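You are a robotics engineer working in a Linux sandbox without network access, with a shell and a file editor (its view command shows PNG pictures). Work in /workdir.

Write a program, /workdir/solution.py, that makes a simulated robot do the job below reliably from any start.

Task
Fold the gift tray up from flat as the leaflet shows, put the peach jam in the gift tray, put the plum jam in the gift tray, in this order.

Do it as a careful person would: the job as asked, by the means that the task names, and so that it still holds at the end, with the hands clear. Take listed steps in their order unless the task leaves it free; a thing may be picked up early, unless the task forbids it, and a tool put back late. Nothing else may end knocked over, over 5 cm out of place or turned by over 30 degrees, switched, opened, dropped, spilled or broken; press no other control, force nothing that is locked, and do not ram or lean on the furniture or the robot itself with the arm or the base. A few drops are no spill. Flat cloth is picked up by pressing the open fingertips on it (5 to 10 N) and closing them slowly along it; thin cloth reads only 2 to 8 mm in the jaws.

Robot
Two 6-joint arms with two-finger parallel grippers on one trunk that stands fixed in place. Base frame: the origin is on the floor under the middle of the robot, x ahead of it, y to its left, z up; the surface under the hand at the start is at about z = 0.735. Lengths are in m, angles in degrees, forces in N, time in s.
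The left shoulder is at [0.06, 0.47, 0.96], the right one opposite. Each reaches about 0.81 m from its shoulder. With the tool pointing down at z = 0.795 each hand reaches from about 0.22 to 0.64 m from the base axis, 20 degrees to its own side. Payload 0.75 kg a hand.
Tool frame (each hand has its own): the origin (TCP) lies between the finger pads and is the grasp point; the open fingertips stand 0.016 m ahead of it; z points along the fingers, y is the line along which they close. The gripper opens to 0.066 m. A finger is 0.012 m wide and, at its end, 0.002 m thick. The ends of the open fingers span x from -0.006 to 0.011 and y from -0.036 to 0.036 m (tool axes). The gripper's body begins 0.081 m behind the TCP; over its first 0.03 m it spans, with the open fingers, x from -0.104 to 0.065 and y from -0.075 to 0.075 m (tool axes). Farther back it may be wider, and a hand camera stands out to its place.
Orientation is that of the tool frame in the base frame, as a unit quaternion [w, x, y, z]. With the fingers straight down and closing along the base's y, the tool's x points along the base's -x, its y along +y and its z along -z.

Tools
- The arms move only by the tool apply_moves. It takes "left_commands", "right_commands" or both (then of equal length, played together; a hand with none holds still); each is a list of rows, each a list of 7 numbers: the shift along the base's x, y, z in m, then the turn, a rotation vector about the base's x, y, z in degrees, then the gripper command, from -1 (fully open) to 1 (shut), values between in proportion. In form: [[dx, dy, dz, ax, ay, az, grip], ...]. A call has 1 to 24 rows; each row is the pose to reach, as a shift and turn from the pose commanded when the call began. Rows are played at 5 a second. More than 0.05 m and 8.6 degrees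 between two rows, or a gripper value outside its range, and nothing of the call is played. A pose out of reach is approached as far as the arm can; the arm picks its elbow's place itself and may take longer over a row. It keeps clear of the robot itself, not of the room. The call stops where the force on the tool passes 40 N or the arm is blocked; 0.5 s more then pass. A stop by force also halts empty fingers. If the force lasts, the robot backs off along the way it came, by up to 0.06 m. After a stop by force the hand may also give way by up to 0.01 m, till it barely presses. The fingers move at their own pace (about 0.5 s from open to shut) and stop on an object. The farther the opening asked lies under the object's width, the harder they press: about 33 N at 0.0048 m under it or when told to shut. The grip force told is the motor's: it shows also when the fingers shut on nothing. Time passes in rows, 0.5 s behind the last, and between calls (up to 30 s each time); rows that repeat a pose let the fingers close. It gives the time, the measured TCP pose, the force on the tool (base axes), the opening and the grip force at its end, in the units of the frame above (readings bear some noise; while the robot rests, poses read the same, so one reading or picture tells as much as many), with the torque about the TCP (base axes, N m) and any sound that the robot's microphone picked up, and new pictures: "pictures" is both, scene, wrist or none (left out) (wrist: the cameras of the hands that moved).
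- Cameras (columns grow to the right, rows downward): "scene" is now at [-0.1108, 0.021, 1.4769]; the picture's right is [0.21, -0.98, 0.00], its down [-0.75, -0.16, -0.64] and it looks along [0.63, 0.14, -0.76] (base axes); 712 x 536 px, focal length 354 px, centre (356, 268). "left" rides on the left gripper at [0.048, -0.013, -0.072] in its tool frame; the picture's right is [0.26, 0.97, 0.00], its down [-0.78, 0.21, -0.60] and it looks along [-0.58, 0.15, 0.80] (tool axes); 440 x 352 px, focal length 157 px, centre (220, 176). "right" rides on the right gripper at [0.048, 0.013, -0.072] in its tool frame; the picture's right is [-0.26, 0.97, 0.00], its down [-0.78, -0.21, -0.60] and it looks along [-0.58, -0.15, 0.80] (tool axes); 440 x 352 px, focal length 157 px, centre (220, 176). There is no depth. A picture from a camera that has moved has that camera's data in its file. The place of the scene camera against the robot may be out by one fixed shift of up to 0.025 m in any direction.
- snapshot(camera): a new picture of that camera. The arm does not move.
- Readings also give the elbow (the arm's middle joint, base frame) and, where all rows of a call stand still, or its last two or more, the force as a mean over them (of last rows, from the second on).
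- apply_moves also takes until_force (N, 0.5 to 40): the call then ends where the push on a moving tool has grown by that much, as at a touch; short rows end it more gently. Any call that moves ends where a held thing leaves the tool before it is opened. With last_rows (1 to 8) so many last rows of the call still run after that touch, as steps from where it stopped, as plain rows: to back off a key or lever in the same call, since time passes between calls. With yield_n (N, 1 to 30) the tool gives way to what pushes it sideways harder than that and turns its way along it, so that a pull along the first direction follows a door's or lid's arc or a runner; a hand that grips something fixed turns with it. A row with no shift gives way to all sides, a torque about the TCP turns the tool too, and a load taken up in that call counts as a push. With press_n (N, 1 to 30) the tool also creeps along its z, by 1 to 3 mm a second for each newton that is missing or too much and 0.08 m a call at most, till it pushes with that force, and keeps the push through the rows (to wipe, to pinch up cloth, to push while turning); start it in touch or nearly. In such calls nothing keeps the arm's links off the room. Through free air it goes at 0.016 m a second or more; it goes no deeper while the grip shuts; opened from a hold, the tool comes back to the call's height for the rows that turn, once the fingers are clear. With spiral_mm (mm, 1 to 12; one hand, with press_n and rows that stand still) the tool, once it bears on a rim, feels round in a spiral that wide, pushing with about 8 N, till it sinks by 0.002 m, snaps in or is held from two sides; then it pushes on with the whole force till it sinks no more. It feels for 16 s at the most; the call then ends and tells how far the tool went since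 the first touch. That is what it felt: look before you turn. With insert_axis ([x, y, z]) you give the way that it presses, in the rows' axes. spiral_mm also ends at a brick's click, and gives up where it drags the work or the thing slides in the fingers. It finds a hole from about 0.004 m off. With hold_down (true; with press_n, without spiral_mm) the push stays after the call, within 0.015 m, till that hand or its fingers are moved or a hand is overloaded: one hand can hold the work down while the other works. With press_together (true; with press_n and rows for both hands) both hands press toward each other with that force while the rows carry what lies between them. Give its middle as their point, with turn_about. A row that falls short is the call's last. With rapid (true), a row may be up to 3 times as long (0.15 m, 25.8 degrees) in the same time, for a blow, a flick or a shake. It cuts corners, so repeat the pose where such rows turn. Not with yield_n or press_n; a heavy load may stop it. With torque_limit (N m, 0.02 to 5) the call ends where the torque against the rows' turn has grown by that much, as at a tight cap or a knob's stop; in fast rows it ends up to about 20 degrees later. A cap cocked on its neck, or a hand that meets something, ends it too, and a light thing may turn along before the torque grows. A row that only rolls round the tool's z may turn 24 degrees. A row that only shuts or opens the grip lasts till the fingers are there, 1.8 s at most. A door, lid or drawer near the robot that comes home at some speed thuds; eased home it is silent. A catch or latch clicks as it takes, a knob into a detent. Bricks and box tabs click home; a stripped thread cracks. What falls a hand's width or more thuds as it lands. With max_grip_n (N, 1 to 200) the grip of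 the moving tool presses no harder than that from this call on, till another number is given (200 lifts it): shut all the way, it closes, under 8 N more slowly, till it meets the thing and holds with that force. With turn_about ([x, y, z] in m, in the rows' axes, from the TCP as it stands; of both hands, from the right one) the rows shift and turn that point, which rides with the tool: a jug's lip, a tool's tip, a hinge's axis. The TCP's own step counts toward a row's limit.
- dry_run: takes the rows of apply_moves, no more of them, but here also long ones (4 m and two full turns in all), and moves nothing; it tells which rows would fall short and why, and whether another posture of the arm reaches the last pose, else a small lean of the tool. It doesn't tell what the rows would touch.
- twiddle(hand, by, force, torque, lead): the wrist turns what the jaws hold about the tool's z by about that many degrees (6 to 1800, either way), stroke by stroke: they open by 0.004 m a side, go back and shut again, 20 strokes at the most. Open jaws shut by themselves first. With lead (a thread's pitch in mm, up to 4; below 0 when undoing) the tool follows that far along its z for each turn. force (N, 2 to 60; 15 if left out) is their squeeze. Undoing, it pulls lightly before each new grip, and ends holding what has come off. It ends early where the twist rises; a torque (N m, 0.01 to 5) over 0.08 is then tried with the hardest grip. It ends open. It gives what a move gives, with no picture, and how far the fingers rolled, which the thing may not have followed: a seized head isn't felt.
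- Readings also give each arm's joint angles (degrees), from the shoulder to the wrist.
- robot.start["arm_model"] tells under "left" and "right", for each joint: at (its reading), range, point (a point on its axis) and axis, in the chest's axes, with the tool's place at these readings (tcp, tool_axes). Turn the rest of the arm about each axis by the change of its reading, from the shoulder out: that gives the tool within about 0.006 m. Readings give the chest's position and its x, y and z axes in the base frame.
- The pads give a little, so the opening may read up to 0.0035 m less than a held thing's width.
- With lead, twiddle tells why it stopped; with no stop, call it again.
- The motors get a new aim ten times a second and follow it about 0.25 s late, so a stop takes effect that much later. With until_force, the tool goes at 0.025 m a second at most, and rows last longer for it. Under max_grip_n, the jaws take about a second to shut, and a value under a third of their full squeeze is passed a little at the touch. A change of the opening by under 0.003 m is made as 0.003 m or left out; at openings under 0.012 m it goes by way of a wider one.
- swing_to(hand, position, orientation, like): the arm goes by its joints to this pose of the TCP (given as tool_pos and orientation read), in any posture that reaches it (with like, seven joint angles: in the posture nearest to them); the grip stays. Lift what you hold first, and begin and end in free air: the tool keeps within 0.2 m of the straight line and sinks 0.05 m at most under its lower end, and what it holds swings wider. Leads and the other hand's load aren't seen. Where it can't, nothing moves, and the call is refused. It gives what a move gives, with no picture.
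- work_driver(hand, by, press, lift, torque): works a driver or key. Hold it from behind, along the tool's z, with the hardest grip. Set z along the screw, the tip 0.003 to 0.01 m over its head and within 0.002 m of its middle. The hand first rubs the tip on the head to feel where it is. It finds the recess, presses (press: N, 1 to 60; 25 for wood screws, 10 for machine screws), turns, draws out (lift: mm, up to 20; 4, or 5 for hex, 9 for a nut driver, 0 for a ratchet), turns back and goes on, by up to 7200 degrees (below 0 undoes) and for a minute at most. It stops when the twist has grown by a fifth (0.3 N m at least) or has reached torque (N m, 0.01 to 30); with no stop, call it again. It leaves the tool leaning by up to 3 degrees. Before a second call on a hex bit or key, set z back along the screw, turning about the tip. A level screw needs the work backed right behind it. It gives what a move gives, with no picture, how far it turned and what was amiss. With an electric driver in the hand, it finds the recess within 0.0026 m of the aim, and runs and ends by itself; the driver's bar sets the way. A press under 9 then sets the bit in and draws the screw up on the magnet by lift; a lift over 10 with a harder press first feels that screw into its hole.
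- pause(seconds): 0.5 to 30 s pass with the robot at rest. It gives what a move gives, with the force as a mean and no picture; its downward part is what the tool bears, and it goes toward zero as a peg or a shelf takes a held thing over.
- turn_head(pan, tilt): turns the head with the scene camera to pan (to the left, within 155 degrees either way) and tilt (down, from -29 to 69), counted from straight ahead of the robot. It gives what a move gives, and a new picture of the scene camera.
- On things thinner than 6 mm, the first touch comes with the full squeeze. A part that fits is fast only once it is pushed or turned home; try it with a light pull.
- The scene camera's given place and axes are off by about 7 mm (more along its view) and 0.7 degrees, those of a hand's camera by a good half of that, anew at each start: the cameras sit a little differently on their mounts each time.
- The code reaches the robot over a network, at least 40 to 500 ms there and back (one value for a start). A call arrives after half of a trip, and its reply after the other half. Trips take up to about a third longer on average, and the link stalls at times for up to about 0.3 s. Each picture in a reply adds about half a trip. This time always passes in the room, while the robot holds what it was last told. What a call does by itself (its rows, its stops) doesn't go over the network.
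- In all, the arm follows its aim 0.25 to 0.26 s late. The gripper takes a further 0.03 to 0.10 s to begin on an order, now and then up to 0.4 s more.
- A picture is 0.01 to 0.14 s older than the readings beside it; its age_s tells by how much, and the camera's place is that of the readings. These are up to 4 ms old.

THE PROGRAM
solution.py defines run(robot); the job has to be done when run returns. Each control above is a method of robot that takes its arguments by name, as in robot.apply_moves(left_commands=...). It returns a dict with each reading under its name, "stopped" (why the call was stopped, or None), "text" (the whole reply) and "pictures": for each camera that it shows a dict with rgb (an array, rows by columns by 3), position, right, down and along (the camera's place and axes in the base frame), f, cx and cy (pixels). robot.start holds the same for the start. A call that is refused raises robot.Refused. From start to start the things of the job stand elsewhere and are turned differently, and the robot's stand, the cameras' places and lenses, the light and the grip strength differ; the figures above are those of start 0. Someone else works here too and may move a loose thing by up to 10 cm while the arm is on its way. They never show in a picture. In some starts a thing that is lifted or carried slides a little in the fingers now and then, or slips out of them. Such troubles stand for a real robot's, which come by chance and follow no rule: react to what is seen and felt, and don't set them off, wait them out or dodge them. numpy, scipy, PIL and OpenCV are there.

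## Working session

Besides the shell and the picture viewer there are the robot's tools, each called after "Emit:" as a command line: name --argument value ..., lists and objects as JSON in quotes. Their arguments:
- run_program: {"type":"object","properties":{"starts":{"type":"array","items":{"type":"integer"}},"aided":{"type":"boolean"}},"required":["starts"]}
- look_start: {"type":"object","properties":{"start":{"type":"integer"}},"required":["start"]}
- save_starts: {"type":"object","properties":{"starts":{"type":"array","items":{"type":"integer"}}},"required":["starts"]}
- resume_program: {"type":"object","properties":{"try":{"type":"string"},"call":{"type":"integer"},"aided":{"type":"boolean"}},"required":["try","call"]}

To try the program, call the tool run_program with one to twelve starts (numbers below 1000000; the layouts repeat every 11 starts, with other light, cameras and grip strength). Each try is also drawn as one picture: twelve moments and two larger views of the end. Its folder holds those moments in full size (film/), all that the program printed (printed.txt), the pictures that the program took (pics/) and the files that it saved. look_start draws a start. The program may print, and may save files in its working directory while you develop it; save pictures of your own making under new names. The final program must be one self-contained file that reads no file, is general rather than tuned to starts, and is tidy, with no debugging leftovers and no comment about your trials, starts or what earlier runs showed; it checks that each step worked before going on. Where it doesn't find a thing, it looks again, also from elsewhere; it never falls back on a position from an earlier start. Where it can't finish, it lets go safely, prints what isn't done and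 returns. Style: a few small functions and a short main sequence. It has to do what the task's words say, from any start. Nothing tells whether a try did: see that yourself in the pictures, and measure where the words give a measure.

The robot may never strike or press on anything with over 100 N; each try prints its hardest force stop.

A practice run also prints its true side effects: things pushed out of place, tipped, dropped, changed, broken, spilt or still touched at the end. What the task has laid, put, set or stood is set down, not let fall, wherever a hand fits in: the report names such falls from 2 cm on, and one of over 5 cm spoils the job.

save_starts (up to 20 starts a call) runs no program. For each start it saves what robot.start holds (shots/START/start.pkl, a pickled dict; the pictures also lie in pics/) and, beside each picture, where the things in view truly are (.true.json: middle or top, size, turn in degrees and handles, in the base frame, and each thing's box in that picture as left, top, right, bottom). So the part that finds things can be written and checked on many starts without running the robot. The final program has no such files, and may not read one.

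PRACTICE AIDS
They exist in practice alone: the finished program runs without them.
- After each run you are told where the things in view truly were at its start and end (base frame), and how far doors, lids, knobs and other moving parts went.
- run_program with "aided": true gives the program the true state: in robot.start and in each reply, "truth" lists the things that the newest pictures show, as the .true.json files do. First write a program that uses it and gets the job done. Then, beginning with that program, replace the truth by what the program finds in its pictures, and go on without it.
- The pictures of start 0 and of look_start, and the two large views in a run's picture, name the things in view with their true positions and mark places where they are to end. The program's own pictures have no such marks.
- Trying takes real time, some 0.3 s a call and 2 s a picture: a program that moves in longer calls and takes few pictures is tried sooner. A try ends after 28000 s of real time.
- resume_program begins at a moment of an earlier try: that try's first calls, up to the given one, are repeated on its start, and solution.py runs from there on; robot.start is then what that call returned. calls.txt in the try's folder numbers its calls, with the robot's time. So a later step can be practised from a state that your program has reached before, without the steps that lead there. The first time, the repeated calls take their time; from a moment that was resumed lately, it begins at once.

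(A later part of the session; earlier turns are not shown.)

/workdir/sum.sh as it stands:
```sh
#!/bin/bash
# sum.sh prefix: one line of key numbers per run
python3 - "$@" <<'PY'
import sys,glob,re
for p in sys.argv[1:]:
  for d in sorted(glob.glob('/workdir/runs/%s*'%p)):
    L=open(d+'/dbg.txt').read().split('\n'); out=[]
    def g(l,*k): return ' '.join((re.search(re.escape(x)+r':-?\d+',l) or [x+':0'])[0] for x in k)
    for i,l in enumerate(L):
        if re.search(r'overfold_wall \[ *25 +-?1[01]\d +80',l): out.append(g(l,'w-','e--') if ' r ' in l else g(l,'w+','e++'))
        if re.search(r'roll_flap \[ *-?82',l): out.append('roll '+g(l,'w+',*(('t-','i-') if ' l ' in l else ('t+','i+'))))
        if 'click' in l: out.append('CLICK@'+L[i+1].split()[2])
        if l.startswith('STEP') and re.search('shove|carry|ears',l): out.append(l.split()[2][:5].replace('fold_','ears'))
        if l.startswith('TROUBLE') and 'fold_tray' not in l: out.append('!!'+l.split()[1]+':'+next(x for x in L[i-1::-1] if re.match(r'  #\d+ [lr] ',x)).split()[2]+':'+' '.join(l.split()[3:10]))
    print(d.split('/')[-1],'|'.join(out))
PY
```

```bash
cd /workdir; ./sum.sh 089
```

```text
089_start102 shove|!!#34:pry_wall:stopped in row 4 (left hand): the|w-:92 e--:-34|carry|w+:87 e++:-15|w+:93 e++:-35|carry|ears|ears|roll w+:88 t-:99 i-:56|CLICK@press_ridge|roll w+:88 t+:99 i+:57|CLICK@seat_tabs
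089_start106 shove|w-:89 e--:-24|w-:94 e--:-39|carry|w+:88 e++:-21|w+:94 e++:-38|carry|ears|!!#141:fold_ear:stopped in row 3 (right hand): the|ears|ears|!!#178:fold_ear:stopped in row 5 (left hand): the|carry|ears|roll w+:85 t-:95 i-:62|CLICK@seat_tabs|roll w+:88 t+:99 i+:57|CLICK@seat_tabs
089_start108 shove|w-:89 e--:-23|carry|w+:88 e++:-18|w+:94 e++:-39|carry|ears|ears|roll w+:88 t-:99 i-:55|CLICK@seat_tabs|roll w+:88 t+:99 i+:58|CLICK@seat_tabs
089_start109 shove|!!#11:shove_blank:stopped in row 7 (right hand): the|shove|!!#71:pry_wall:stopped in row 2 (left hand): the|w-:90 e--:-29|carry|w+:87 e++:-14|w+:93 e++:-35|carry|ears|ears|roll w+:88 t-:99 i-:56|CLICK@seat_tabs|roll w+:89 t+:99 i+:56|CLICK@seat_tabs
```

```bash
cd /workdir; ls src; wc -l src/*; cat src/d_fold.py
```

```text
a_arm.py
b_tray.py
c_cell.py
d_fold.py
e_jar.py
f_main.py
z_dev.py
  256 src/a_arm.py
  356 src/b_tray.py
  122 src/c_cell.py
  383 src/d_fold.py
  149 src/e_jar.py
   28 src/f_main.py
   95 src/z_dev.py
 1389 total

# ---------------------------------------------------------------- folding

# Where the tray is to lie for each long wall and for the ends, within the arms' reach and clear of the jars;
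# then how far off that it may be.
WALL_POSES = {-1: ((0.42, -0.058, 0), (0.022, 0.032, 9)), 1: ((0.405, -0.093, 0), (0.02, 0.018, 9))}
ENDS_POSE, ENDS_RANGE = (0.345, -0.1, -90), ((0.345, -0.075, -90), (0.017, 0.045, 8))
ROLL_Y = -0.05    # where either hand can lean in over an end


class Side:
    """The side of the tray that faces an arm. Places are (outward, ahead, up) in mm from the tray's middle."""

    def __init__(self, arm, shift=0):
        x, y, yaw = arm.cell.belief.mean[POSE]
        self.middle, self.yaw, self.sign = vec(x, y, TABLE) + shift, wrap(yaw, 90), arm.sign
        self.out = heading(self.yaw + 90 * self.sign)

    def place(self, out, ahead, up):
        return self.middle + (out * self.out + ahead * heading(self.yaw) + up * UP) / 1000

    def hand(self, out, ahead, up, jaws, look, tilt, toward=90):
        """The camera faces `look` and the fingers tilt `toward`, both in degrees from ahead round to this side."""
        axes = hand_axes(self.yaw + self.sign * look, self.yaw + self.sign * toward, tilt)
        return Aim(self.place(out, ahead, up), axes, jaws)

    def outer(self, out, ahead, up, lean, jaws):
        """The hand leans outward and closes across the side; its outer fingertip is at the place."""
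        c, s = cos_sin(lean)
        return self.hand(out - c * jaws / 2, ahead, up + s * jaws / 2, jaws, 0, -lean)

    def inner(self, out, ahead, up, lean, jaws):
        """The same for the inner fingertip."""
        return self.outer(out, ahead, up, lean, -jaws).opened(jaws)

    def over_wall(self, ahead, up, jaws):
        """The other hand, set to grip a long wall while this side's end is folded."""
        return self.hand(-30, ahead, up, jaws, -90, 20)


def approach(cell, *aims):
    """Bring the hands to where a step begins, and see from there that it is still the right step."""
    step, place = next_step(cell), cell.belief.mean[:2].copy()
    for arm, aim in aims:
        arm.travel(aim)
    cell.look(*(arm for arm, _ in aims))
    if next_step(cell) != step or norm(cell.belief.mean[:2] - place) > 0.03:
        raise Trouble("the tray has changed")


def shove_blank(cell, goal):
    """Turn and push the flat blank by two fingertips in opposite notches of its outline."""
    state = cell.belief.mean
    state[2] = wrap(state[2], 180)
    sense = 1 if state[2] < 0 else -1

    def pin(arm, pose, gap, up, jaws=SHUT):
        tip = vec(*pose[:2], TABLE) + (arm.sign * ((54 + gap) * heading(pose[2] + 90) - sense * (142 + gap) * heading(pose[2])) + up * UP) / 1000
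        outward = (tip - arm.shoulder)[:2]
        return Aim(tip, hand_axes(bearing(outward), bearing(outward), np.clip(200 * (norm(outward) - 0.47), 0, 40)), jaws)

    approach(cell, *((arm, pin(arm, state[POSE], 16, 80, OPEN)) for arm in cell.arms))
    start = cell.belief.mean[POSE]
    end = goal + np.r_[np.clip(goal[:2] - start[:2], -0.007, 0.007), 5 * sense]
    poses = np.linspace(start, end, int(max(abs(end - start) / (0.006, 0.006, 2))) + 2)[1:]
    cell.belief.expect(POSE, goal, (0.012, 0.012, 6))
    cell.play({arm: [pin(arm, start, 16, up) for up in (80, 80, 20, 5)] for arm in cell.arms})
    for arm in cell.arms:
        arm.in_step = False
    cell.play({arm: [pin(arm, start, 16, 5)] * 4 + [pin(arm, pose, 9, 5) for pose in poses] for arm in cell.arms}, press_n=2)
    cell.play({arm: [pin(arm, end, 14, 25), pin(arm, end, 16, 85)] for arm in cell.arms})
    cell.look(*cell.arms)


def carry_tray(cell, goal):
    """Lift the tray a little by a standing wall, and set it down in another pose."""
    state = cell.belief.mean
    side = -1 if state[WALL[-1]] > STANDING else 1
    arm = cell.right if side < 0 else cell.left

    def grip(pose, up):
        tip = vec(*pose[:2], TABLE) + (57 * side * heading(pose[2] + 90) + up * UP) / 1000
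        return Aim(tip, hand_axes(pose[2]), SHUT)

    cell.other(arm).travel(cell.other(arm).parked())
    approach(cell, (arm, grip(state[POSE], 90).opened(40)))
    start = cell.belief.mean[POSE]
    way = goal - start
    poses = [start + way * (t ** 3, t ** 3, t) + vec(0.02 * np.sin(np.pi * t), 0, 0)
             for t in np.linspace(0, 1, int(max(abs(way) / (0.02, 0.02, 5))) + 2)]
    grip_wall(arm, grip(start, 25), side * heading(start[2] + 90))
    cell.belief.expect(POSE, goal, (0.01, 0.01, 4))
    arm.move(*(grip(pose, 40) for pose in poses), grip(goal, 25), carrying=True)
    release_wall(arm)
    cell.look(arm)


def pry_wall(cell, arm):
    """Press a fingertip against a lying wall's edge and draw it up by friction, as far as it will follow."""
    holder, side, crease = cell.other(arm), Side(arm), WALL[arm.sign]
    lean, grip = (12, 10) if cell.belief.mean[crease] < 3 else (20, 8)
    inward, down = -1.5 * grip * side.out, -6 * UP
    cell.belief.expect(crease, 15, 8, WALL_GUESSES)
    arm.fly(*(side.outer(116, -15, up, lean, 60) for up in (50, 25)), max_grip_n=200)
    arm.fly(side.outer(116, -15, 10, lean, 60))
    touch = side.outer(116, -15, 2, lean, 60)
    arm.move(touch, touch.leaning(6), step=0.008)
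    holder.brace(9 * side.out - 22 * UP)
    arm.move(arm.aim.opened(SHUT), max_grip_n=4)
    jaws = arm.width()

    def edge(angle):
        c, s = cos_sin(angle)
        return side.outer(56.5 + 53.5 * c, -15, 2 + 53.5 * s, lean, jaws).opened(SHUT).pushing(inward)

    arm.move(*[edge(0).leaning(0).pushing(inward + down)] * 2, max_grip_n=grip)
    for first, last in (3, 22), (22, 26), (26, 32), (32, 55), (55, 55):
        arm.move(*map(edge, np.linspace(first, last, 10)))
        if arm.width() < 2:
            break
    arm.move(*(arm.aim.by(side.out * out + UP * up).opened(OPEN) for out, up in ((0.004, 0), (0.02, 0), (0.04, 0.01))), max_grip_n=200)
    arm.fly(side.outer(135, -15, 65, 20, 60))
    holder.move(holder.aim.leaning(12))


def overfold_wall(cell, arm, last):
    """Fold a wall far past upright and press it down there, so that it springs back to stand."""
    side, crease = Side(arm), WALL[arm.sign]
    first = cell.belief.mean[crease]
    c, s = cos_sin(first)

    def finger(out, up):
        return side.outer(56.5 + out, 25, up, 38, SHUT)

    def behind(angle):
        c, s = cos_sin(angle)
        return finger(44.5 * c + 4 * s, 1.5 + 44.5 * s - 4 * c)

    cell.belief.expect(crease, 88, 6, WALL_GUESSES)
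    cell.belief.expect([EAR[end, arm.sign] for end in END], -22, 12)
    arm.fly(finger(53.5 * c + 22, 53.5 * s + 32), finger(53.5 * c + 22, 53.5 * s + 12),
            finger(53.5 * c + 14, max(4, min(53.5 * s - 16, 42 * s))))
    arm.move(*map(behind, np.linspace(first + 15, 140, int((140 - first) / 6))),
             *(behind(angle).pushing(-15 * UP) for angle in (144, last)), step=0.012)
    cell.wait(6)
    arm.move(*map(behind, np.linspace(last, 70, 9)), finger(45, 50), finger(60, 80), step=0.012)
    arm.fly(side.outer(135, -15, 85, 20, 60))


def grip_wall(arm, grip, outward):
    """Take a long wall, which may lean outward, between the jaws; that sets it upright."""
    around = grip.by(0.005 * outward).opened(40)
    arm.fly(around.raised(65), around)
    arm.move(grip.opened(40), grip, max_grip_n=25)
    if arm.width() < 0.8:
        raise Trouble("a long wall was missed")


def release_wall(arm):
    free = arm.aim._replace(push=0 * UP)
    arm.move(free, free.opened(34), free.opened(34), max_grip_n=200)
    arm.move(arm.aim.raised(65))


def floor_pin(side):
    return side.hand(-8, -15, 4.5, SHUT, -70, 24, 68)


def pin_floor(holder, side):
    press = floor_pin(side)
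    holder.fly(press.raised(85), press.raised(22))
    holder.move(press, press.leaning(0), press.leaning(12), press.leaning(12))


def scoop_wall(cell, arm):
    """Lift the blank by its standing wall, lay the other wall's edge on a slanted finger, and sweep that wall up."""
    holder, side = cell.other(arm), Side(arm)
    grip_wall(holder, side.hand(-57, 0, 25, SHUT, 0, 0), -side.out)
    cell.belief.loosen(POSE, (0.004, 0.004, 2))
    cell.belief.expect([WALL[arm.sign], WALL[-arm.sign]], (30, 77), 6)
    cell.belief.expect(WALL[arm.sign], 30, 6, WALL_GUESSES)
    holder.move(holder.aim.raised(12), side.hand(-62, 0, 65, SHUT, 0, 16), carrying=True)
    arm.fly(*(side.outer(122, 25, up, 40, 60) for up in (70, 30, 5)))
    arm.move(side.outer(92, 25, 5, 40, 60), step=0.01)
    holder.move(side.hand(-59, 0, 26, SHUT, 0, 8), step=0.008, carrying=True)
    release_wall(holder)
    pin_floor(holder, side)
    arm.move(*(side.outer(out, 25, up, lean, 60) for out, up, lean in ((88, 18, 35), (80, 30, 30), (66, 40, 25))), step=0.005)
    cell.wait(1)
    arm.move(side.outer(86, 25, 31, 30, 60), side.outer(120, 25, 35, 30, 60), side.outer(135, 25, 65, 20, 60))
    cell.look(arm)


def fold_wall(cell, arm):
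    holder, crease, side = cell.other(arm), WALL[arm.sign], Side(arm)
    scoop = cell.belief.mean[crease] < PRIED and cell.belief.mean[WALL[-arm.sign]] > STANDING
    approach(cell, (arm, side.outer(125, -15, 75, 12, 60)),
             (holder, side.hand(-62, 0, 90, 40, 0, 0) if scoop else floor_pin(side).raised(85)))
    if scoop:
        scoop_wall(cell, arm)
    else:
        pin_floor(holder, Side(arm))
        for _ in range(5):
            if cell.belief.mean[crease] < PRIED:
                pry_wall(cell, arm)
                cell.look(arm)
    if cell.belief.mean[crease] < PRIED:
        raise Trouble("a long wall stays down")
    for last in 155, 156, 158:
        overfold_wall(cell, arm, last)
        cell.look(arm)
        if cell.belief.mean[crease] > UPRIGHT:
            break
    cell.creased.add(arm.sign)
    holder.move(holder.aim.leaning(0), holder.aim.raised(85))


def fold_ear(cell, arm, side, wall):
    """Swing an ear far in with the shut fingers and hold it there, so that it springs back to lie across the end."""

    def behind(angle, gap=7, up=25):
        c, s = cos_sin(angle)
        return side.outer(90 + 40 * c + gap * s, wall * (56.5 - 40 * s + gap * c), up, 20, SHUT)

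    cell.belief.expect(EAR[-arm.sign, wall], 80, 6, EAR_GUESSES)
    cell.belief.loosen(WALL[wall], 5)
    arm.fly(behind(0, 42, 75), behind(0, 42, 30))
    arm.move(*map(behind, np.linspace(0, 140, 16)))
    cell.wait(4)
    arm.move(*map(behind, np.linspace(140, 75, 5)), behind(65), behind(65, up=75))


def fold_ears(cell, arm):
    """Fold in the ears of one end, while the other hand's open fingers hold the floor down and the walls apart."""
    holder = cell.other(arm)

    def prop(up, jaws):
        return Side(arm).hand(-12, 0, up, jaws, -90, 22)

    approach(cell, (arm, Side(arm).outer(150, -98, 85, 20, SHUT)), (holder, prop(90, 40)))
    side, press = Side(arm), prop(4.5, OPEN)
    holder.fly(prop(90, 40), prop(20, 40))
    holder.move(*[press.raised(8)] * 3, press, press.leaning(0), press.leaning(10), press.leaning(10))
    for wall in -1, 1:
        if cell.belief.mean[EAR[-arm.sign, wall]] < STANDING:
            fold_ear(cell, arm, side, wall)
    holder.move(press.leaning(0), *[press.raised(6)] * 2, *[press.raised(6).opened(30)] * 3, press.raised(85).opened(30))
    cell.belief.loosen(POSE, (0.005, 0.005, 2))
    cell.look(*cell.arms)


def slide_tray(cell, holder, y):
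    """Slide the held tray sideways, and hold it down there."""
    shift, held = vec(0, y - cell.belief.mean[1], 0), holder.aim
    if norm(shift) > 0.012:
        cell.belief.expect(1, y, 0.003)
        holder.move(held.leaning(0), held.raised(3), held.raised(3).by(shift), held.by(shift), carrying=True)
    holder.move(holder.aim.leaning(0), holder.aim.leaning(14))


def raise_flap(cell, arm):
    """Lift the tray, slip a finger under the flat end flap, and sweep it up over the ears."""
    holder, side = cell.other(arm), Side(arm)
    held = holder.aim.raised(0)

    def finger(out, up, lean=32, jaws=OPEN):
        return side.outer(out, -12, up, lean, jaws)

    def under(angle):
        (c, s), radius = cos_sin(angle), np.interp(angle, (0, 30, 90), (102, 94, 86))
        return finger(94 + radius * c, radius * s, np.interp(angle, (30, 90), (32, 24)))

    cell.belief.expect(END[-arm.sign], FLAP_RAISED, 6, FLAP_GUESSES)
    holder.move(held.raised(30 if closed(cell, arm.sign) else 40), carrying=True)
    arm.fly(finger(222, 70), finger(222, 30), finger(220, 11))
    arm.move(finger(195, 11))
    holder.move(held, held.leaning(14), carrying=True)
    arm.move(*map(under, np.arange(8, 93, 7)), step=0.014)
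    cell.wait(2)
    arm.move(finger(80, 85, 26, 58), finger(66, 79, 28, 52), step=0.005)
    cell.wait(2)
    arm.move(finger(100, 85, 24, 60), finger(145, 90, 20), finger(165, 128, 20))


def roll_flap(cell, arm):
    """Push the raised flap up, over and down into the tray, then pinch it against the outer wall."""
    side, creases = Side(arm), END[-arm.sign]
    reach, height = np.array(cos_sin(np.cumsum(cell.belief.mean[creases]))) @ (53.2, 6.7, 51) + (93.2, 1.5)
    level = 82 if cell.belief.mean[creases[2]] < 25 else 70
    cell.belief.expect(creases, FLAP_LOCKED, 4, FLAP_GUESSES)
    arm.fly(*(side.inner(max(reach, 135) + 14, 0, up, 35, 60) for up in (max(height + 15, 95), level - 2)))
    over = ((112, level, 35, 60, 0), (88, level, 35, 60, 0), (68, min(level, 77), 35, 60, 0), (55, 66, 34, 58, 2), (49, 53, 30, 56, 4),
            (50, 41, 24, 51, 5), (56, 30, 17, 43, 5), (60, 22, 6, 40, 4), (64, 13, -6, 37, 3))
    arm.move(*(side.inner(out, 0, up, lean, jaws).pushing(-force * UP) for out, up, lean, jaws, force in over), step=0.012)
    arm.move(*(side.outer(103.5, 0, 17, -12, jaws).pushing(-3 * UP) for jaws in (36, 36, 32, 28, 24, 21, 18, 17)))


def seat_tabs(cell, arm, pinch):
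    """Squeeze the doubled end wall to bring the tabs over their slots, then stroke it downward in a lighter pinch."""
    side = Side(arm)
    arm.move(side.hand(90, 0, max(20, 1000 * (arm.aim.tip[2] - TABLE)), 18, 0, 3), side.hand(90, 0, 26, 18, 0, 0))
    arm.move(*[arm.aim.opened(SHUT)] * 3, max_grip_n=18)
    arm.move(*[arm.aim] * 2, max_grip_n=pinch)
    arm.move(*(side.hand(90, 0, up, SHUT, 0, 0).leaning(1.3 * pinch) for up in (24, 20, 20, 16, 16, 12, 12)))
    arm.move(*[arm.aim.raised(0).opened(24)] * 2, max_grip_n=200)


def press_ridge(arm):
    top = Side(arm).hand(88, 0, 56, SHUT, 90, 0)
    arm.fly(arm.aim.raised(65), top.raised(23), top.raised(8))
    arm.move(top, top.leaning(0), *[top.leaning(14)] * 3, top.leaning(0), top.raised(25))


def fold_end(cell, arm):
    holder, end = cell.other(arm), -arm.sign
    approach(cell, (arm, Side(arm).outer(222, -12, 75, 32, OPEN)), (holder, Side(arm).over_wall(-62, 90, 40)))
    side, clicks = Side(arm), cell.clicks
    for wall in (-1,) if closed(cell, end) or closed(cell, -end) else (1, -1):
        grip_wall(holder, side.over_wall(56.5 * wall, 25, SHUT), wall * heading(side.yaw))
        cell.belief.expect(WALL[wall], 89, 3)
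        if wall > 0:
            release_wall(holder)
    if cell.belief.mean[END[end][0]] < RAISED:
        if arm is cell.left:
            slide_tray(cell, holder, ENDS_POSE[1])
        raise_flap(cell, arm)
    arm.fly(Side(arm, vec(0, ROLL_Y - cell.belief.mean[1], 0)).inner(170, 0, 115, 35, 60))
    slide_tray(cell, holder, ROLL_Y)
    cell.look(arm)
    if cell.belief.mean[END[end][0]] < RAISED:
        raise Trouble("an end flap stays down")
    if closed(cell, end):
        arm.fly(Side(arm).hand(90, 0, 85, 30, 0, 0), Side(arm).hand(90, 0, 26, 30, 0, 0))
    else:
        roll_flap(cell, arm)
    try:
        for pinch in 6, 9:
            if cell.clicks == clicks:
                seat_tabs(cell, arm, pinch)
        press_ridge(arm)
    finally:
        cell.tries[end] = cell.tries[end] - 1 if cell.clicks == clicks else 0
    arm.fly(Side(arm).outer(170, -12, 90, 25, 40))
    release_wall(holder)
    cell.look(*cell.arms)


def closed(cell, end):
    outer, top, inner = cell.belief.mean[END[end]]
    return outer > 78 and top + inner > 150


def next_step(cell):
    """What the leaflet asks for next, and with which arm or to which pose; None once the tray is folded."""
    state = cell.belief.mean

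    def near(pose, tolerance):
        return cell.setbacks < 3 and (abs(state[POSE] - pose) < tolerance).all()

    for arm in cell.right, cell.left:
        if state[WALL[arm.sign]] < STANDING or arm.sign not in cell.creased:
            if near(*WALL_POSES[arm.sign]):
                return fold_wall, arm
            return carry_tray if max(state[WALL[1]], state[WALL[-1]]) > STANDING else shove_blank, WALL_POSES[arm.sign][0]
    if not near(*ENDS_RANGE):
        return carry_tray, ENDS_POSE
    steps = [(fold_ears, arm) for arm in (cell.right, cell.left)
             if not closed(cell, -arm.sign) and min(state[EAR[-arm.sign, wall]] for wall in WALL) < STANDING]
    steps += [(fold_end, arm) for arm in (cell.left, cell.right)
              if not closed(cell, -arm.sign) or cell.tries[-arm.sign] > 0]
    return steps[0] if steps else None


def fold_tray(cell):
    cell.find_tray()
    for _ in range(20):
        if not (step := next_step(cell)):
            return
        cell.setbacks += 1
        step[0](cell, *step[1:])
        cell.setbacks = 0
    raise Trouble("the tray does not come together")
```

```bash
cd /workdir; cat src/b_tray.py
```

```text
# ---------------------------------------------------------------- the tray's shape

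def mirrored(*half):
    return np.array(half + tuple((x, -y) for x, y in half[::-1]), float)


# The panels' outlines: the first number runs away from the crease, the second along it.
CARD = 0.003
FLOOR = mirrored((-93.2, 56.5), (93.2, 56.5))
LONG_WALL = mirrored((0, 90), (53.5, 90))
EAR_SHAPE = np.array([(0, 3), (47, 4), (52, 7), (52, 36), (27, 50), (0, 51.5)])
END_FLAP = mirrored((0, 58.5), (53.2, 58.5)), mirrored((0, 54.3), (6.7, 54.3)), mirrored((0, 54.2), (51, 51.6))
SLOT = np.array([(84.3, 18), (84.3, 42), (88.9, 42), (88.9, 18)])

# What is estimated: the tray's x, y and heading, its creases' angles, and what is amiss with each camera's pose.
# Walls are named by their side across the tray, ends by their side along it, ears by both.
POSE = [0, 1, 2]
WALL = {1: 3, -1: 4}
EAR = {(1, 1): 5, (1, -1): 6, (-1, 1): 7, (-1, -1): 8}
END = {1: [9, 10, 11], -1: [12, 13, 14]}
CAMERA = {"left": slice(15, 21), "right": slice(21, 27), "scene": slice(27, 33)}

PRIED, RAISED, STANDING, UPRIGHT = 20, 35, 62, 89
FLAP_RAISED, FLAP_LOCKED = (49, 20, 2), (90, 86, 93)
WALL_GUESSES, EAR_GUESSES = range(0, 101, 5), range(-40, 101, 10)
FLAP_GUESSES = ((0, 0, 0), (12, 5, 2), (25, 10, 0), (37, 15, 0), FLAP_RAISED, (52, 40, 15), (52, 55, 30), (55, 58, 55),
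                (65, 65, 45), (75, 80, 50), FLAP_LOCKED)


def bent(away, normal, angle):
    c, s = cos_sin(angle)
    return c * away + s * normal, c * normal - s * away


def panels(state):
    """For each panel: origin, axis away from its crease, axis along it, inner normal and outline."""
    along, across, middle = heading(state[2]), heading(state[2] + 90), vec(state[0], state[1], TABLE + CARD / 2)
    found = [(middle, along, across, UP, FLOOR)]
    for side in WALL:
        origin = middle + side * across * 0.0565
        away, normal = bent(side * across, UP, state[WALL[side]])
        found.append((origin, away, along, normal, LONG_WALL))
        for end in END:
            ear_away, ear_normal = bent(end * along, normal, state[EAR[end, side]])
            found.append((origin + end * along * 0.09, ear_away, away, ear_normal, EAR_SHAPE))
    for end in END:
        origin, away, normal = middle + end * along * 0.0932, end * along, UP
        for crease, outline in zip(END[end], END_FLAP):
            away, normal = bent(away, normal, state[crease])
            found.append((origin, away, across, normal, outline))
            origin = origin + away * outline[1, 0] / 1000
    return found


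def edge_samples():
    """Points on the panels' edges: panel, place (2), direction of the edge (2), outward normal (2), on a slot."""
    loops = [(k, panel[4], False) for k, panel in enumerate(panels(np.zeros(15)))]
    loops += [(0, SLOT * corner, True) for corner in EAR]
    samples = []
    for panel, outline, slot in loops:
        for p, q in zip(outline, np.roll(outline, -1, 0)):
            tangent = (q - p) / norm(q - p)
            normal = vec(tangent[1], -tangent[0])
            normal *= np.sign(normal @ (p - outline.mean(0))) * (-1 if slot else 1)
            if not slot or norm(q - p) > 6:
                samples += [(panel, *(p + s * tangent), *tangent, *normal, slot) for s in np.arange(2.5, norm(q - p) - 2, 4)]
    return np.array(samples)


EDGES = edge_samples()


def panel_frames(state):
    return np.array([panel[:4] for panel in panels(state)])


def on_card(frames, samples, face, shift=0):
    """The samples' places in the base frame, on the given face of the card."""
    frame, xy = frames[samples[:, 0].astype(int)], samples[:, 1:3] + shift
    return frame[:, 0] + (xy[:, :1] * frame[:, 1] + xy[:, 1:] * frame[:, 2]) / 1000 + face[:, None] * frame[:, 3] * CARD / 2


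# ---------------------------------------------------------------- cameras

def project(camera, points):
    ray = points - camera["position"]
    depth = np.maximum(ray @ camera["along"], 0.01)
    flat = np.stack([ray @ camera["right"], ray @ camera["down"]], -1) / depth[..., None]
    return camera["f"] * flat + vec(camera["cx"], camera["cy"]) - 0.5


def pixel_grid(view):
    return np.moveaxis(np.indices(view["rgb"].shape[:2])[::-1], 0, -1)


def back_project(camera, pixels, z):
    flat = (pixels + 0.5 - vec(camera["cx"], camera["cy"])) / camera["f"]
    ray = flat[..., :1] * camera["right"] + flat[..., 1:] * camera["down"] + camera["along"]
    return camera["position"] + ray * (z - camera["position"][2]) / np.minimum(ray[..., 2:], -1e-3)


def displaced(camera, change, about=None):
    """The camera shifted by change[:3] and turned by change[3:]."""
    turn, about = turned(change[3:]), camera["position"] if about is None else about
    return dict(camera, position=about + change[:3] + turn @ (camera["position"] - about),
                **{axis: turn @ camera[axis] for axis in ("right", "down", "along")})


def corrected(view, estimate):
    change = estimate[CAMERA[view["name"]]]
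    if view["name"] == "scene":
        return displaced(view, change)
    change = view["jacobian"] @ change
    return displaced(view, np.r_[np.radians(change[:3]), change[3:]], view["tcp"])


def sample(image, pixels):
    return ndimage.map_coordinates(image, [pixels[..., 1], pixels[..., 0]], order=1, mode="nearest")


FINGER = np.array([(0.0109, 0.0403, 0.001), (0.008, 0.033, 0.016), (-0.002, 0.033, 0.016), (-0.0048, 0.033, 0.001)])


def finger_edges(camera):
    """Pixels on the outline of the open fingertips, and its normals there."""
    pixels, normals = [], []
    for side in (1, -1):
        corners = project(camera, FINGER * [1, side, 1])
        for a, b in zip(corners, corners[1:]):
            normal = vec(b[1] - a[1], a[0] - b[0]) / norm(b - a)
            pixels += [a + t * (b - a) for t in np.linspace(0.2, 0.8, 7)]
            normals += [normal * np.sign(normal @ (a - corners.mean(0)))] * 7
    return np.array(pixels), np.array(normals)


def find_mount(picture, arm):
    """How a hand camera truly sits in the tool frame, told from the dark open fingertips in its picture."""
    place, axes = arm.read_pose()
    camera = dict(picture, position=(picture["position"] - place) @ axes,
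                  **{axis: picture[axis] @ axes for axis in ("right", "down", "along")})
    light = cv2.GaussianBlur(picture["rgb"].max(2).astype("f4"), (0, 0), 0.7)
    capped = np.minimum(cv2.GaussianBlur(light, (0, 0), 1.0), 110)
    shifts = np.mgrid[-16:16.1:1.5, -16:16.1:1.5].reshape(2, -1).T / 1000
    depth, guesses = (FINGER.mean(0) * [1, 0, 1] - camera["position"]) @ camera["along"], []
    for ahead in np.arange(-0.018, 0.0181, 0.003):
        pixels, normals = finger_edges(displaced(camera, np.r_[ahead * camera["along"], 0, 0, 0]))
        pixels = pixels - (shifts * camera["f"] / (depth - ahead))[:, None]
        score = (sample(capped, pixels + 2.5 * normals) - 2 * sample(capped, pixels - 2.5 * normals)).mean(1)
        right, down = shifts[score.argmax()]
        guesses.append((score.max(), *(ahead * camera["along"] + right * camera["right"] + down * camera["down"]), 0, 0, 0))
    mount = np.array(max(guesses)[1:])
    for reach in (4, 3, 2):
        (pixels, normals), along = finger_edges(displaced(camera, mount)), np.arange(-reach - 1, reach + 1.01, 0.5)
        rise = np.maximum(np.gradient(sample(light, pixels[:, None] + along[:, None] * normals[:, None]), axis=1), 0)
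        rise = np.where(rise > 0.5 * rise.max(1, keepdims=True), rise, 0) ** 2
        seen = pixels + normals * (rise @ along / (rise.sum(1) + 1e-9))[:, None]
        mount = least_squares(
            lambda m: np.r_[((finger_edges(displaced(camera, m))[0] - seen) * normals).sum(1), m[:3] / 0.005, m[3:] / 0.4],
            mount, loss="soft_l1", f_scale=0.7, x_scale=[0.001] * 3 + [0.5] * 3).x
    return mount


# ---------------------------------------------------------------- seeing the tray

def colour_maps(rgb):
    """Maps that tell the red card from the table; `vote` is 1 on card, -1 off it, and 0 on what is dark or grey."""
    red, green, blue = np.moveaxis(cv2.GaussianBlur(rgb.astype("f4"), (0, 0), 0.6), 2, 0)
    ratio, lit = (red - green) / (red + green + 8), red * ((red > 1.3 * blue) | (red > 170))
    vote = ((ratio > 0.36) & (lit > 45)).astype("f4") - ((ratio < 0.3) & (lit > 55))
    return dict(redness=red - 1.9 * green + 0.45 * blue, ratio=ratio, lit=lit, vote=vote)


def fill(mask, camera, corners):
    """Draw the part of a convex polygon that lies before the camera."""
    depth = (corners - camera["position"]) @ camera["along"] - 0.015
    if depth.min() < 0:
        kept = []
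        for p, q, d, e in zip(corners, np.roll(corners, -1, 0), depth, np.roll(depth, -1)):
            kept += [p] * int(d >= 0) + ([p + (q - p) * d / (d - e)] if d * e < 0 else [])
        corners = np.array(kept)
    if len(corners):
        cv2.fillConvexPoly(mask, np.round(project(camera, corners) * 16).astype("i4"), 1, shift=4)


def silhouettes(views, estimate):
    faces = [origin + (outline[:, :1] * away + outline[:, 1:] * along) / 1000
             for origin, away, along, _, outline in panels(estimate)]
    for view in views:
        camera, mask = corrected(view, estimate), np.zeros(view["vote"].shape, "u1")
        for corners in faces:
            fill(mask, camera, corners)
        yield view, mask.view(bool)


def overlap(views, estimate):
    """Roughly how many cm2 of the modelled tray look like card, less those that do not."""
    return sum(view["vote"][mask].sum() * view["pixel_area"] for view, mask in silhouettes(views, estimate))


def agreement(views, estimate):
    """The share of the modelled tray that looks like card, of all that is lit."""
    votes = np.concatenate([view["vote"][mask] * view["pixel_area"] for view, mask in silhouettes(views, estimate)])
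    return votes.clip(0).sum() / (abs(votes).sum() + 1e-9)


def hidden(camera, state, points, own):
    """Whether the rays to these points meet another panel than their own."""
    rays, met = points - camera["position"], np.zeros(len(points), bool)
    for k, (origin, away, along, normal, outline) in enumerate(panels(state)):
        origin = origin + normal * CARD / 2 * np.sign((camera["position"] - origin) @ normal)
        t = (origin - camera["position"]) @ normal / (rays @ normal + 1e-12)
        hit, edge = 1000 * (camera["position"] + t[:, None] * rays - origin), np.roll(outline, -1, 0) - outline
        inside = (edge[:, 0] * ((hit @ along)[:, None] - outline[:, 1])
                  - edge[:, 1] * ((hit @ away)[:, None] - outline[:, 0])) / norm(edge, axis=1)
        met |= ((inside > -0.3).all(1) | (inside < 0.3).all(1)) & (t > 0) & (own != k)
    return met


def outline_points(camera, state, reach):
    """The edge samples that lie on the tray's outline in a picture, with their face, pixel and outward normal."""
    frames = panel_frames(state)
    frame = frames[EDGES[:, 0].astype(int)]
    face = np.sign(((camera["position"] - frame[:, 0]) * frame[:, 3]).sum(1))
    points = on_card(frames, EDGES, face)
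    pixels = project(camera, points)
    tangent, outward = (project(camera, on_card(frames, EDGES, face, EDGES[:, k:k + 2])) - pixels for k in (3, 5))
    normals = tangent[:, ::-1] * [1, -1] / (norm(tangent, axis=1, keepdims=True) + 1e-9)
    scale = (normals * outward).sum(1)
    shown = ((pixels > 3) & (pixels < np.array(camera["lit"].shape[::-1]) - 4)).all(1)
    shown &= (points - camera["position"]) @ camera["along"] > 0.02
    shown &= np.where(EDGES[:, 7], (abs(scale) > 0.55) & (reach < 4), abs(scale) > 0.08)
    for gap in (1, 3, 6):
        shown &= ~hidden(camera, state, on_card(frames, EDGES, face, gap * EDGES[:, 5:7]), EDGES[:, 0])
    return EDGES[shown], face[shown], pixels[shown], (normals * np.sign(scale)[:, None])[shown]


def match_edges(camera, state, reach):
    """Pair the outline's points with where the card's edge is seen, up to `reach` pixels along their normals."""
    samples, face, pixels, normals = outline_points(camera, state, reach)
    along = np.arange(-reach - 2.5, reach + 2.51, 0.5)
    lines = pixels[:, None] + along[:, None] * normals[:, None]
    redness, ratio, lit = (sample(camera[k], lines) for k in ("redness", "ratio", "lit"))
    card, other, at = (ratio > 0.36) & (lit > 45), (ratio < 0.3) & (lit > 55), np.arange(5, len(along) - 5)
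    edge = card[:, at - 3] & card[:, at - 5] & ~card[:, at + 3] & (other[:, at + 3] | other[:, at + 5] | (samples[:, 7:] > 0))
    score = edge * (redness[:, at - 1] - redness[:, at + 1]) / (1 + (along[at] / reach) ** 2)
    found, near = score.max(1) > 8, at[score.argmax(1)][:, None] + np.arange(-3, 4)
    fall = np.maximum(np.take_along_axis(redness, near - 1, 1) - np.take_along_axis(redness, near + 1, 1), 0) ** 2
    offset = (fall * along[near]).sum(1) / (fall.sum(1) + 1e-9)
    return samples[found], face[found], (pixels + offset[:, None] * normals)[found], normals[found]


def climb(score, start, steps):
    """Pattern search for a higher score, along the entries that have a step."""
    best, moves = score(start), np.diag(steps)[steps > 0]
    for scale in (1, 0.5, 0.25):
        for _ in range(8):
            before = best
            for move in np.r_[moves, -moves] * scale:
                if (value := score(start + move)) > best:
                    start, best = start + move, value
            if best == before:
                break
    return start


class Belief:
    """A Gaussian estimate of the tray, of the joints' offsets and of the scene camera's error."""

    FINE = np.r_[0.003, 0.003, 1.5, [4] * 12, [1.5] * 12, [np.inf] * 6]
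    NUDGE = np.r_[1e-4, 1e-4, [0.05] * 13, [0.02] * 12, [1e-4] * 3, [0.02] * 3]

    def __init__(self):
        self.mean = np.zeros(33)
        self.cov = np.diag(np.r_[0.1, 0.1, 30, [0.3] * 12, [0.5, 0.6, 0.6, 2.5, 2.5, 3.5] * 2, [0.012] * 3, [0.7] * 3] ** 2)
        self.unsure = {}

    def loosen(self, entries, spread):
        entries = np.r_[entries]
        self.cov[entries, entries] += np.square(spread)

    def expect(self, entries, values, spread, others=()):
        """These entries have changed: likely to `values`, else to one of `others`."""
        self.mean[entries] = values
        self.loosen(entries, spread)
        if len(others):
            self.unsure[tuple(np.r_[entries])] = others

    def doubt_creases(self):
        for group, guesses in (WALL, WALL_GUESSES), (EAR, EAR_GUESSES), (END, FLAP_GUESSES):
            for entries in group.values():
                self.expect(entries, self.mean[entries], 5, guesses)

    def rough_fit(self, views):
        """Bring what is uncertain near enough for the edges to be matched, by the silhouette alone."""
        prior, estimate, spread = self.mean.copy(), self.mean.copy(), np.sqrt(np.diag(self.cov))
        steps = np.where(spread > self.FINE, np.minimum(spread, 4 * self.FINE), 0)
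        for _ in range(2 if self.unsure else 1):
            for entries, others in self.unsure.items():
                entries, guesses = list(entries), np.tile(estimate, (len(others) + 1, 1))
                guesses[:, entries] = np.r_[[self.mean[entries]], np.reshape(others, (len(others), -1))]
                estimate = guesses[np.argmax([overlap(views, x) + 3 * (k == 0) for k, x in enumerate(guesses)])]
                prior[entries] = estimate[entries]
            estimate = climb(lambda x: overlap(views, x) - 0.3 * np.square((x - prior) / spread).sum(), estimate, steps)
        return prior, estimate

    def fine_fit(self, views, prior, estimate):
        """Robust Gauss-Newton fit of the model's outline to the card's edges."""
        weight = np.linalg.inv(self.cov)
        free = np.r_[(slice(15), *(CAMERA[view["name"]] for view in views))]
        for widest in (10, 6, 4, 3, 2.5):
            reaches = [max(2.5, widest * (0.4 if view["name"] == "scene" else 1)) for view in views]
            pairs = [match_edges(corrected(view, estimate), estimate, reach) for view, reach in zip(views, reaches)]
            reach = np.repeat(reaches, [len(pair[0]) for pair in pairs])

            def misses(x):
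                frames = panel_frames(x)
                return np.concatenate([((project(corrected(view, x), on_card(frames, samples, face)) - seen) * normals).sum(1)
                                       for view, (samples, face, seen, normals) in zip(views, pairs)])

            miss, slope, step = misses(estimate), np.zeros((len(reach), 33)), np.zeros(33)
            for k in free:
                slope[:, k] = (misses(estimate + np.diag(self.NUDGE)[k]) - miss) / self.NUDGE[k]
            for strictness in (1.5, 2.5, 4, 4):
                trust = 1 / (1 + ((miss + slope @ step) * strictness / reach) ** 2) / np.maximum(reach / 2, 1.5) ** 2
                information = slope.T * trust @ slope + weight
                step = -np.linalg.solve(information, slope.T * trust @ miss + weight @ (estimate - prior))
            estimate = estimate + step
        return estimate, np.linalg.inv(information), int((abs(misses(estimate)) < 1).sum())

    def update(self, views):
        """Take in the views, if the tray shows in them about as believed; one view alone settles no crease."""
        mean, cov, points = self.fine_fit(views, *self.rough_fit(views))
        if points < 40 or agreement(views, mean) < 0.85:
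            return False
        self.mean, self.cov = mean, cov
        if len(views) > 1:
            self.unsure = {}
        for entries in self.unsure:
            self.loosen(entries, 5)
        return True

    def search(self, view):
        """Look for the tray anywhere on the table before the robot."""
        places = back_project(corrected(view, self.mean), pixel_grid(view), TABLE)
        near = (places[..., 0] > 0.15) & (places[..., 0] < 0.85) & (abs(places[..., 1]) < 0.55)
        labels = ndimage.label(ndimage.binary_closing((view["vote"] > 0) & near))[0]
        card = labels == 1 + np.bincount(labels.ravel(), minlength=2)[1:].argmax()
        if card.sum() * view["pixel_area"] < 80:
            return False
        guesses = [np.r_[places[card].mean(0)[:2], self.mean[2] + turn, self.mean[3:]] for turn in range(-90, 90, 15)]
        guesses = [climb(lambda x: overlap([view], x), guess, np.r_[0.02, 0.02, 6, np.zeros(30)])
                   for guess in sorted(guesses, key=lambda x: -overlap([view], x))[:3]]
        self.expect(POSE, max(guesses, key=lambda x: overlap([view], x))[POSE], (0.02, 0.02, 5))
        return self.update([view])
```

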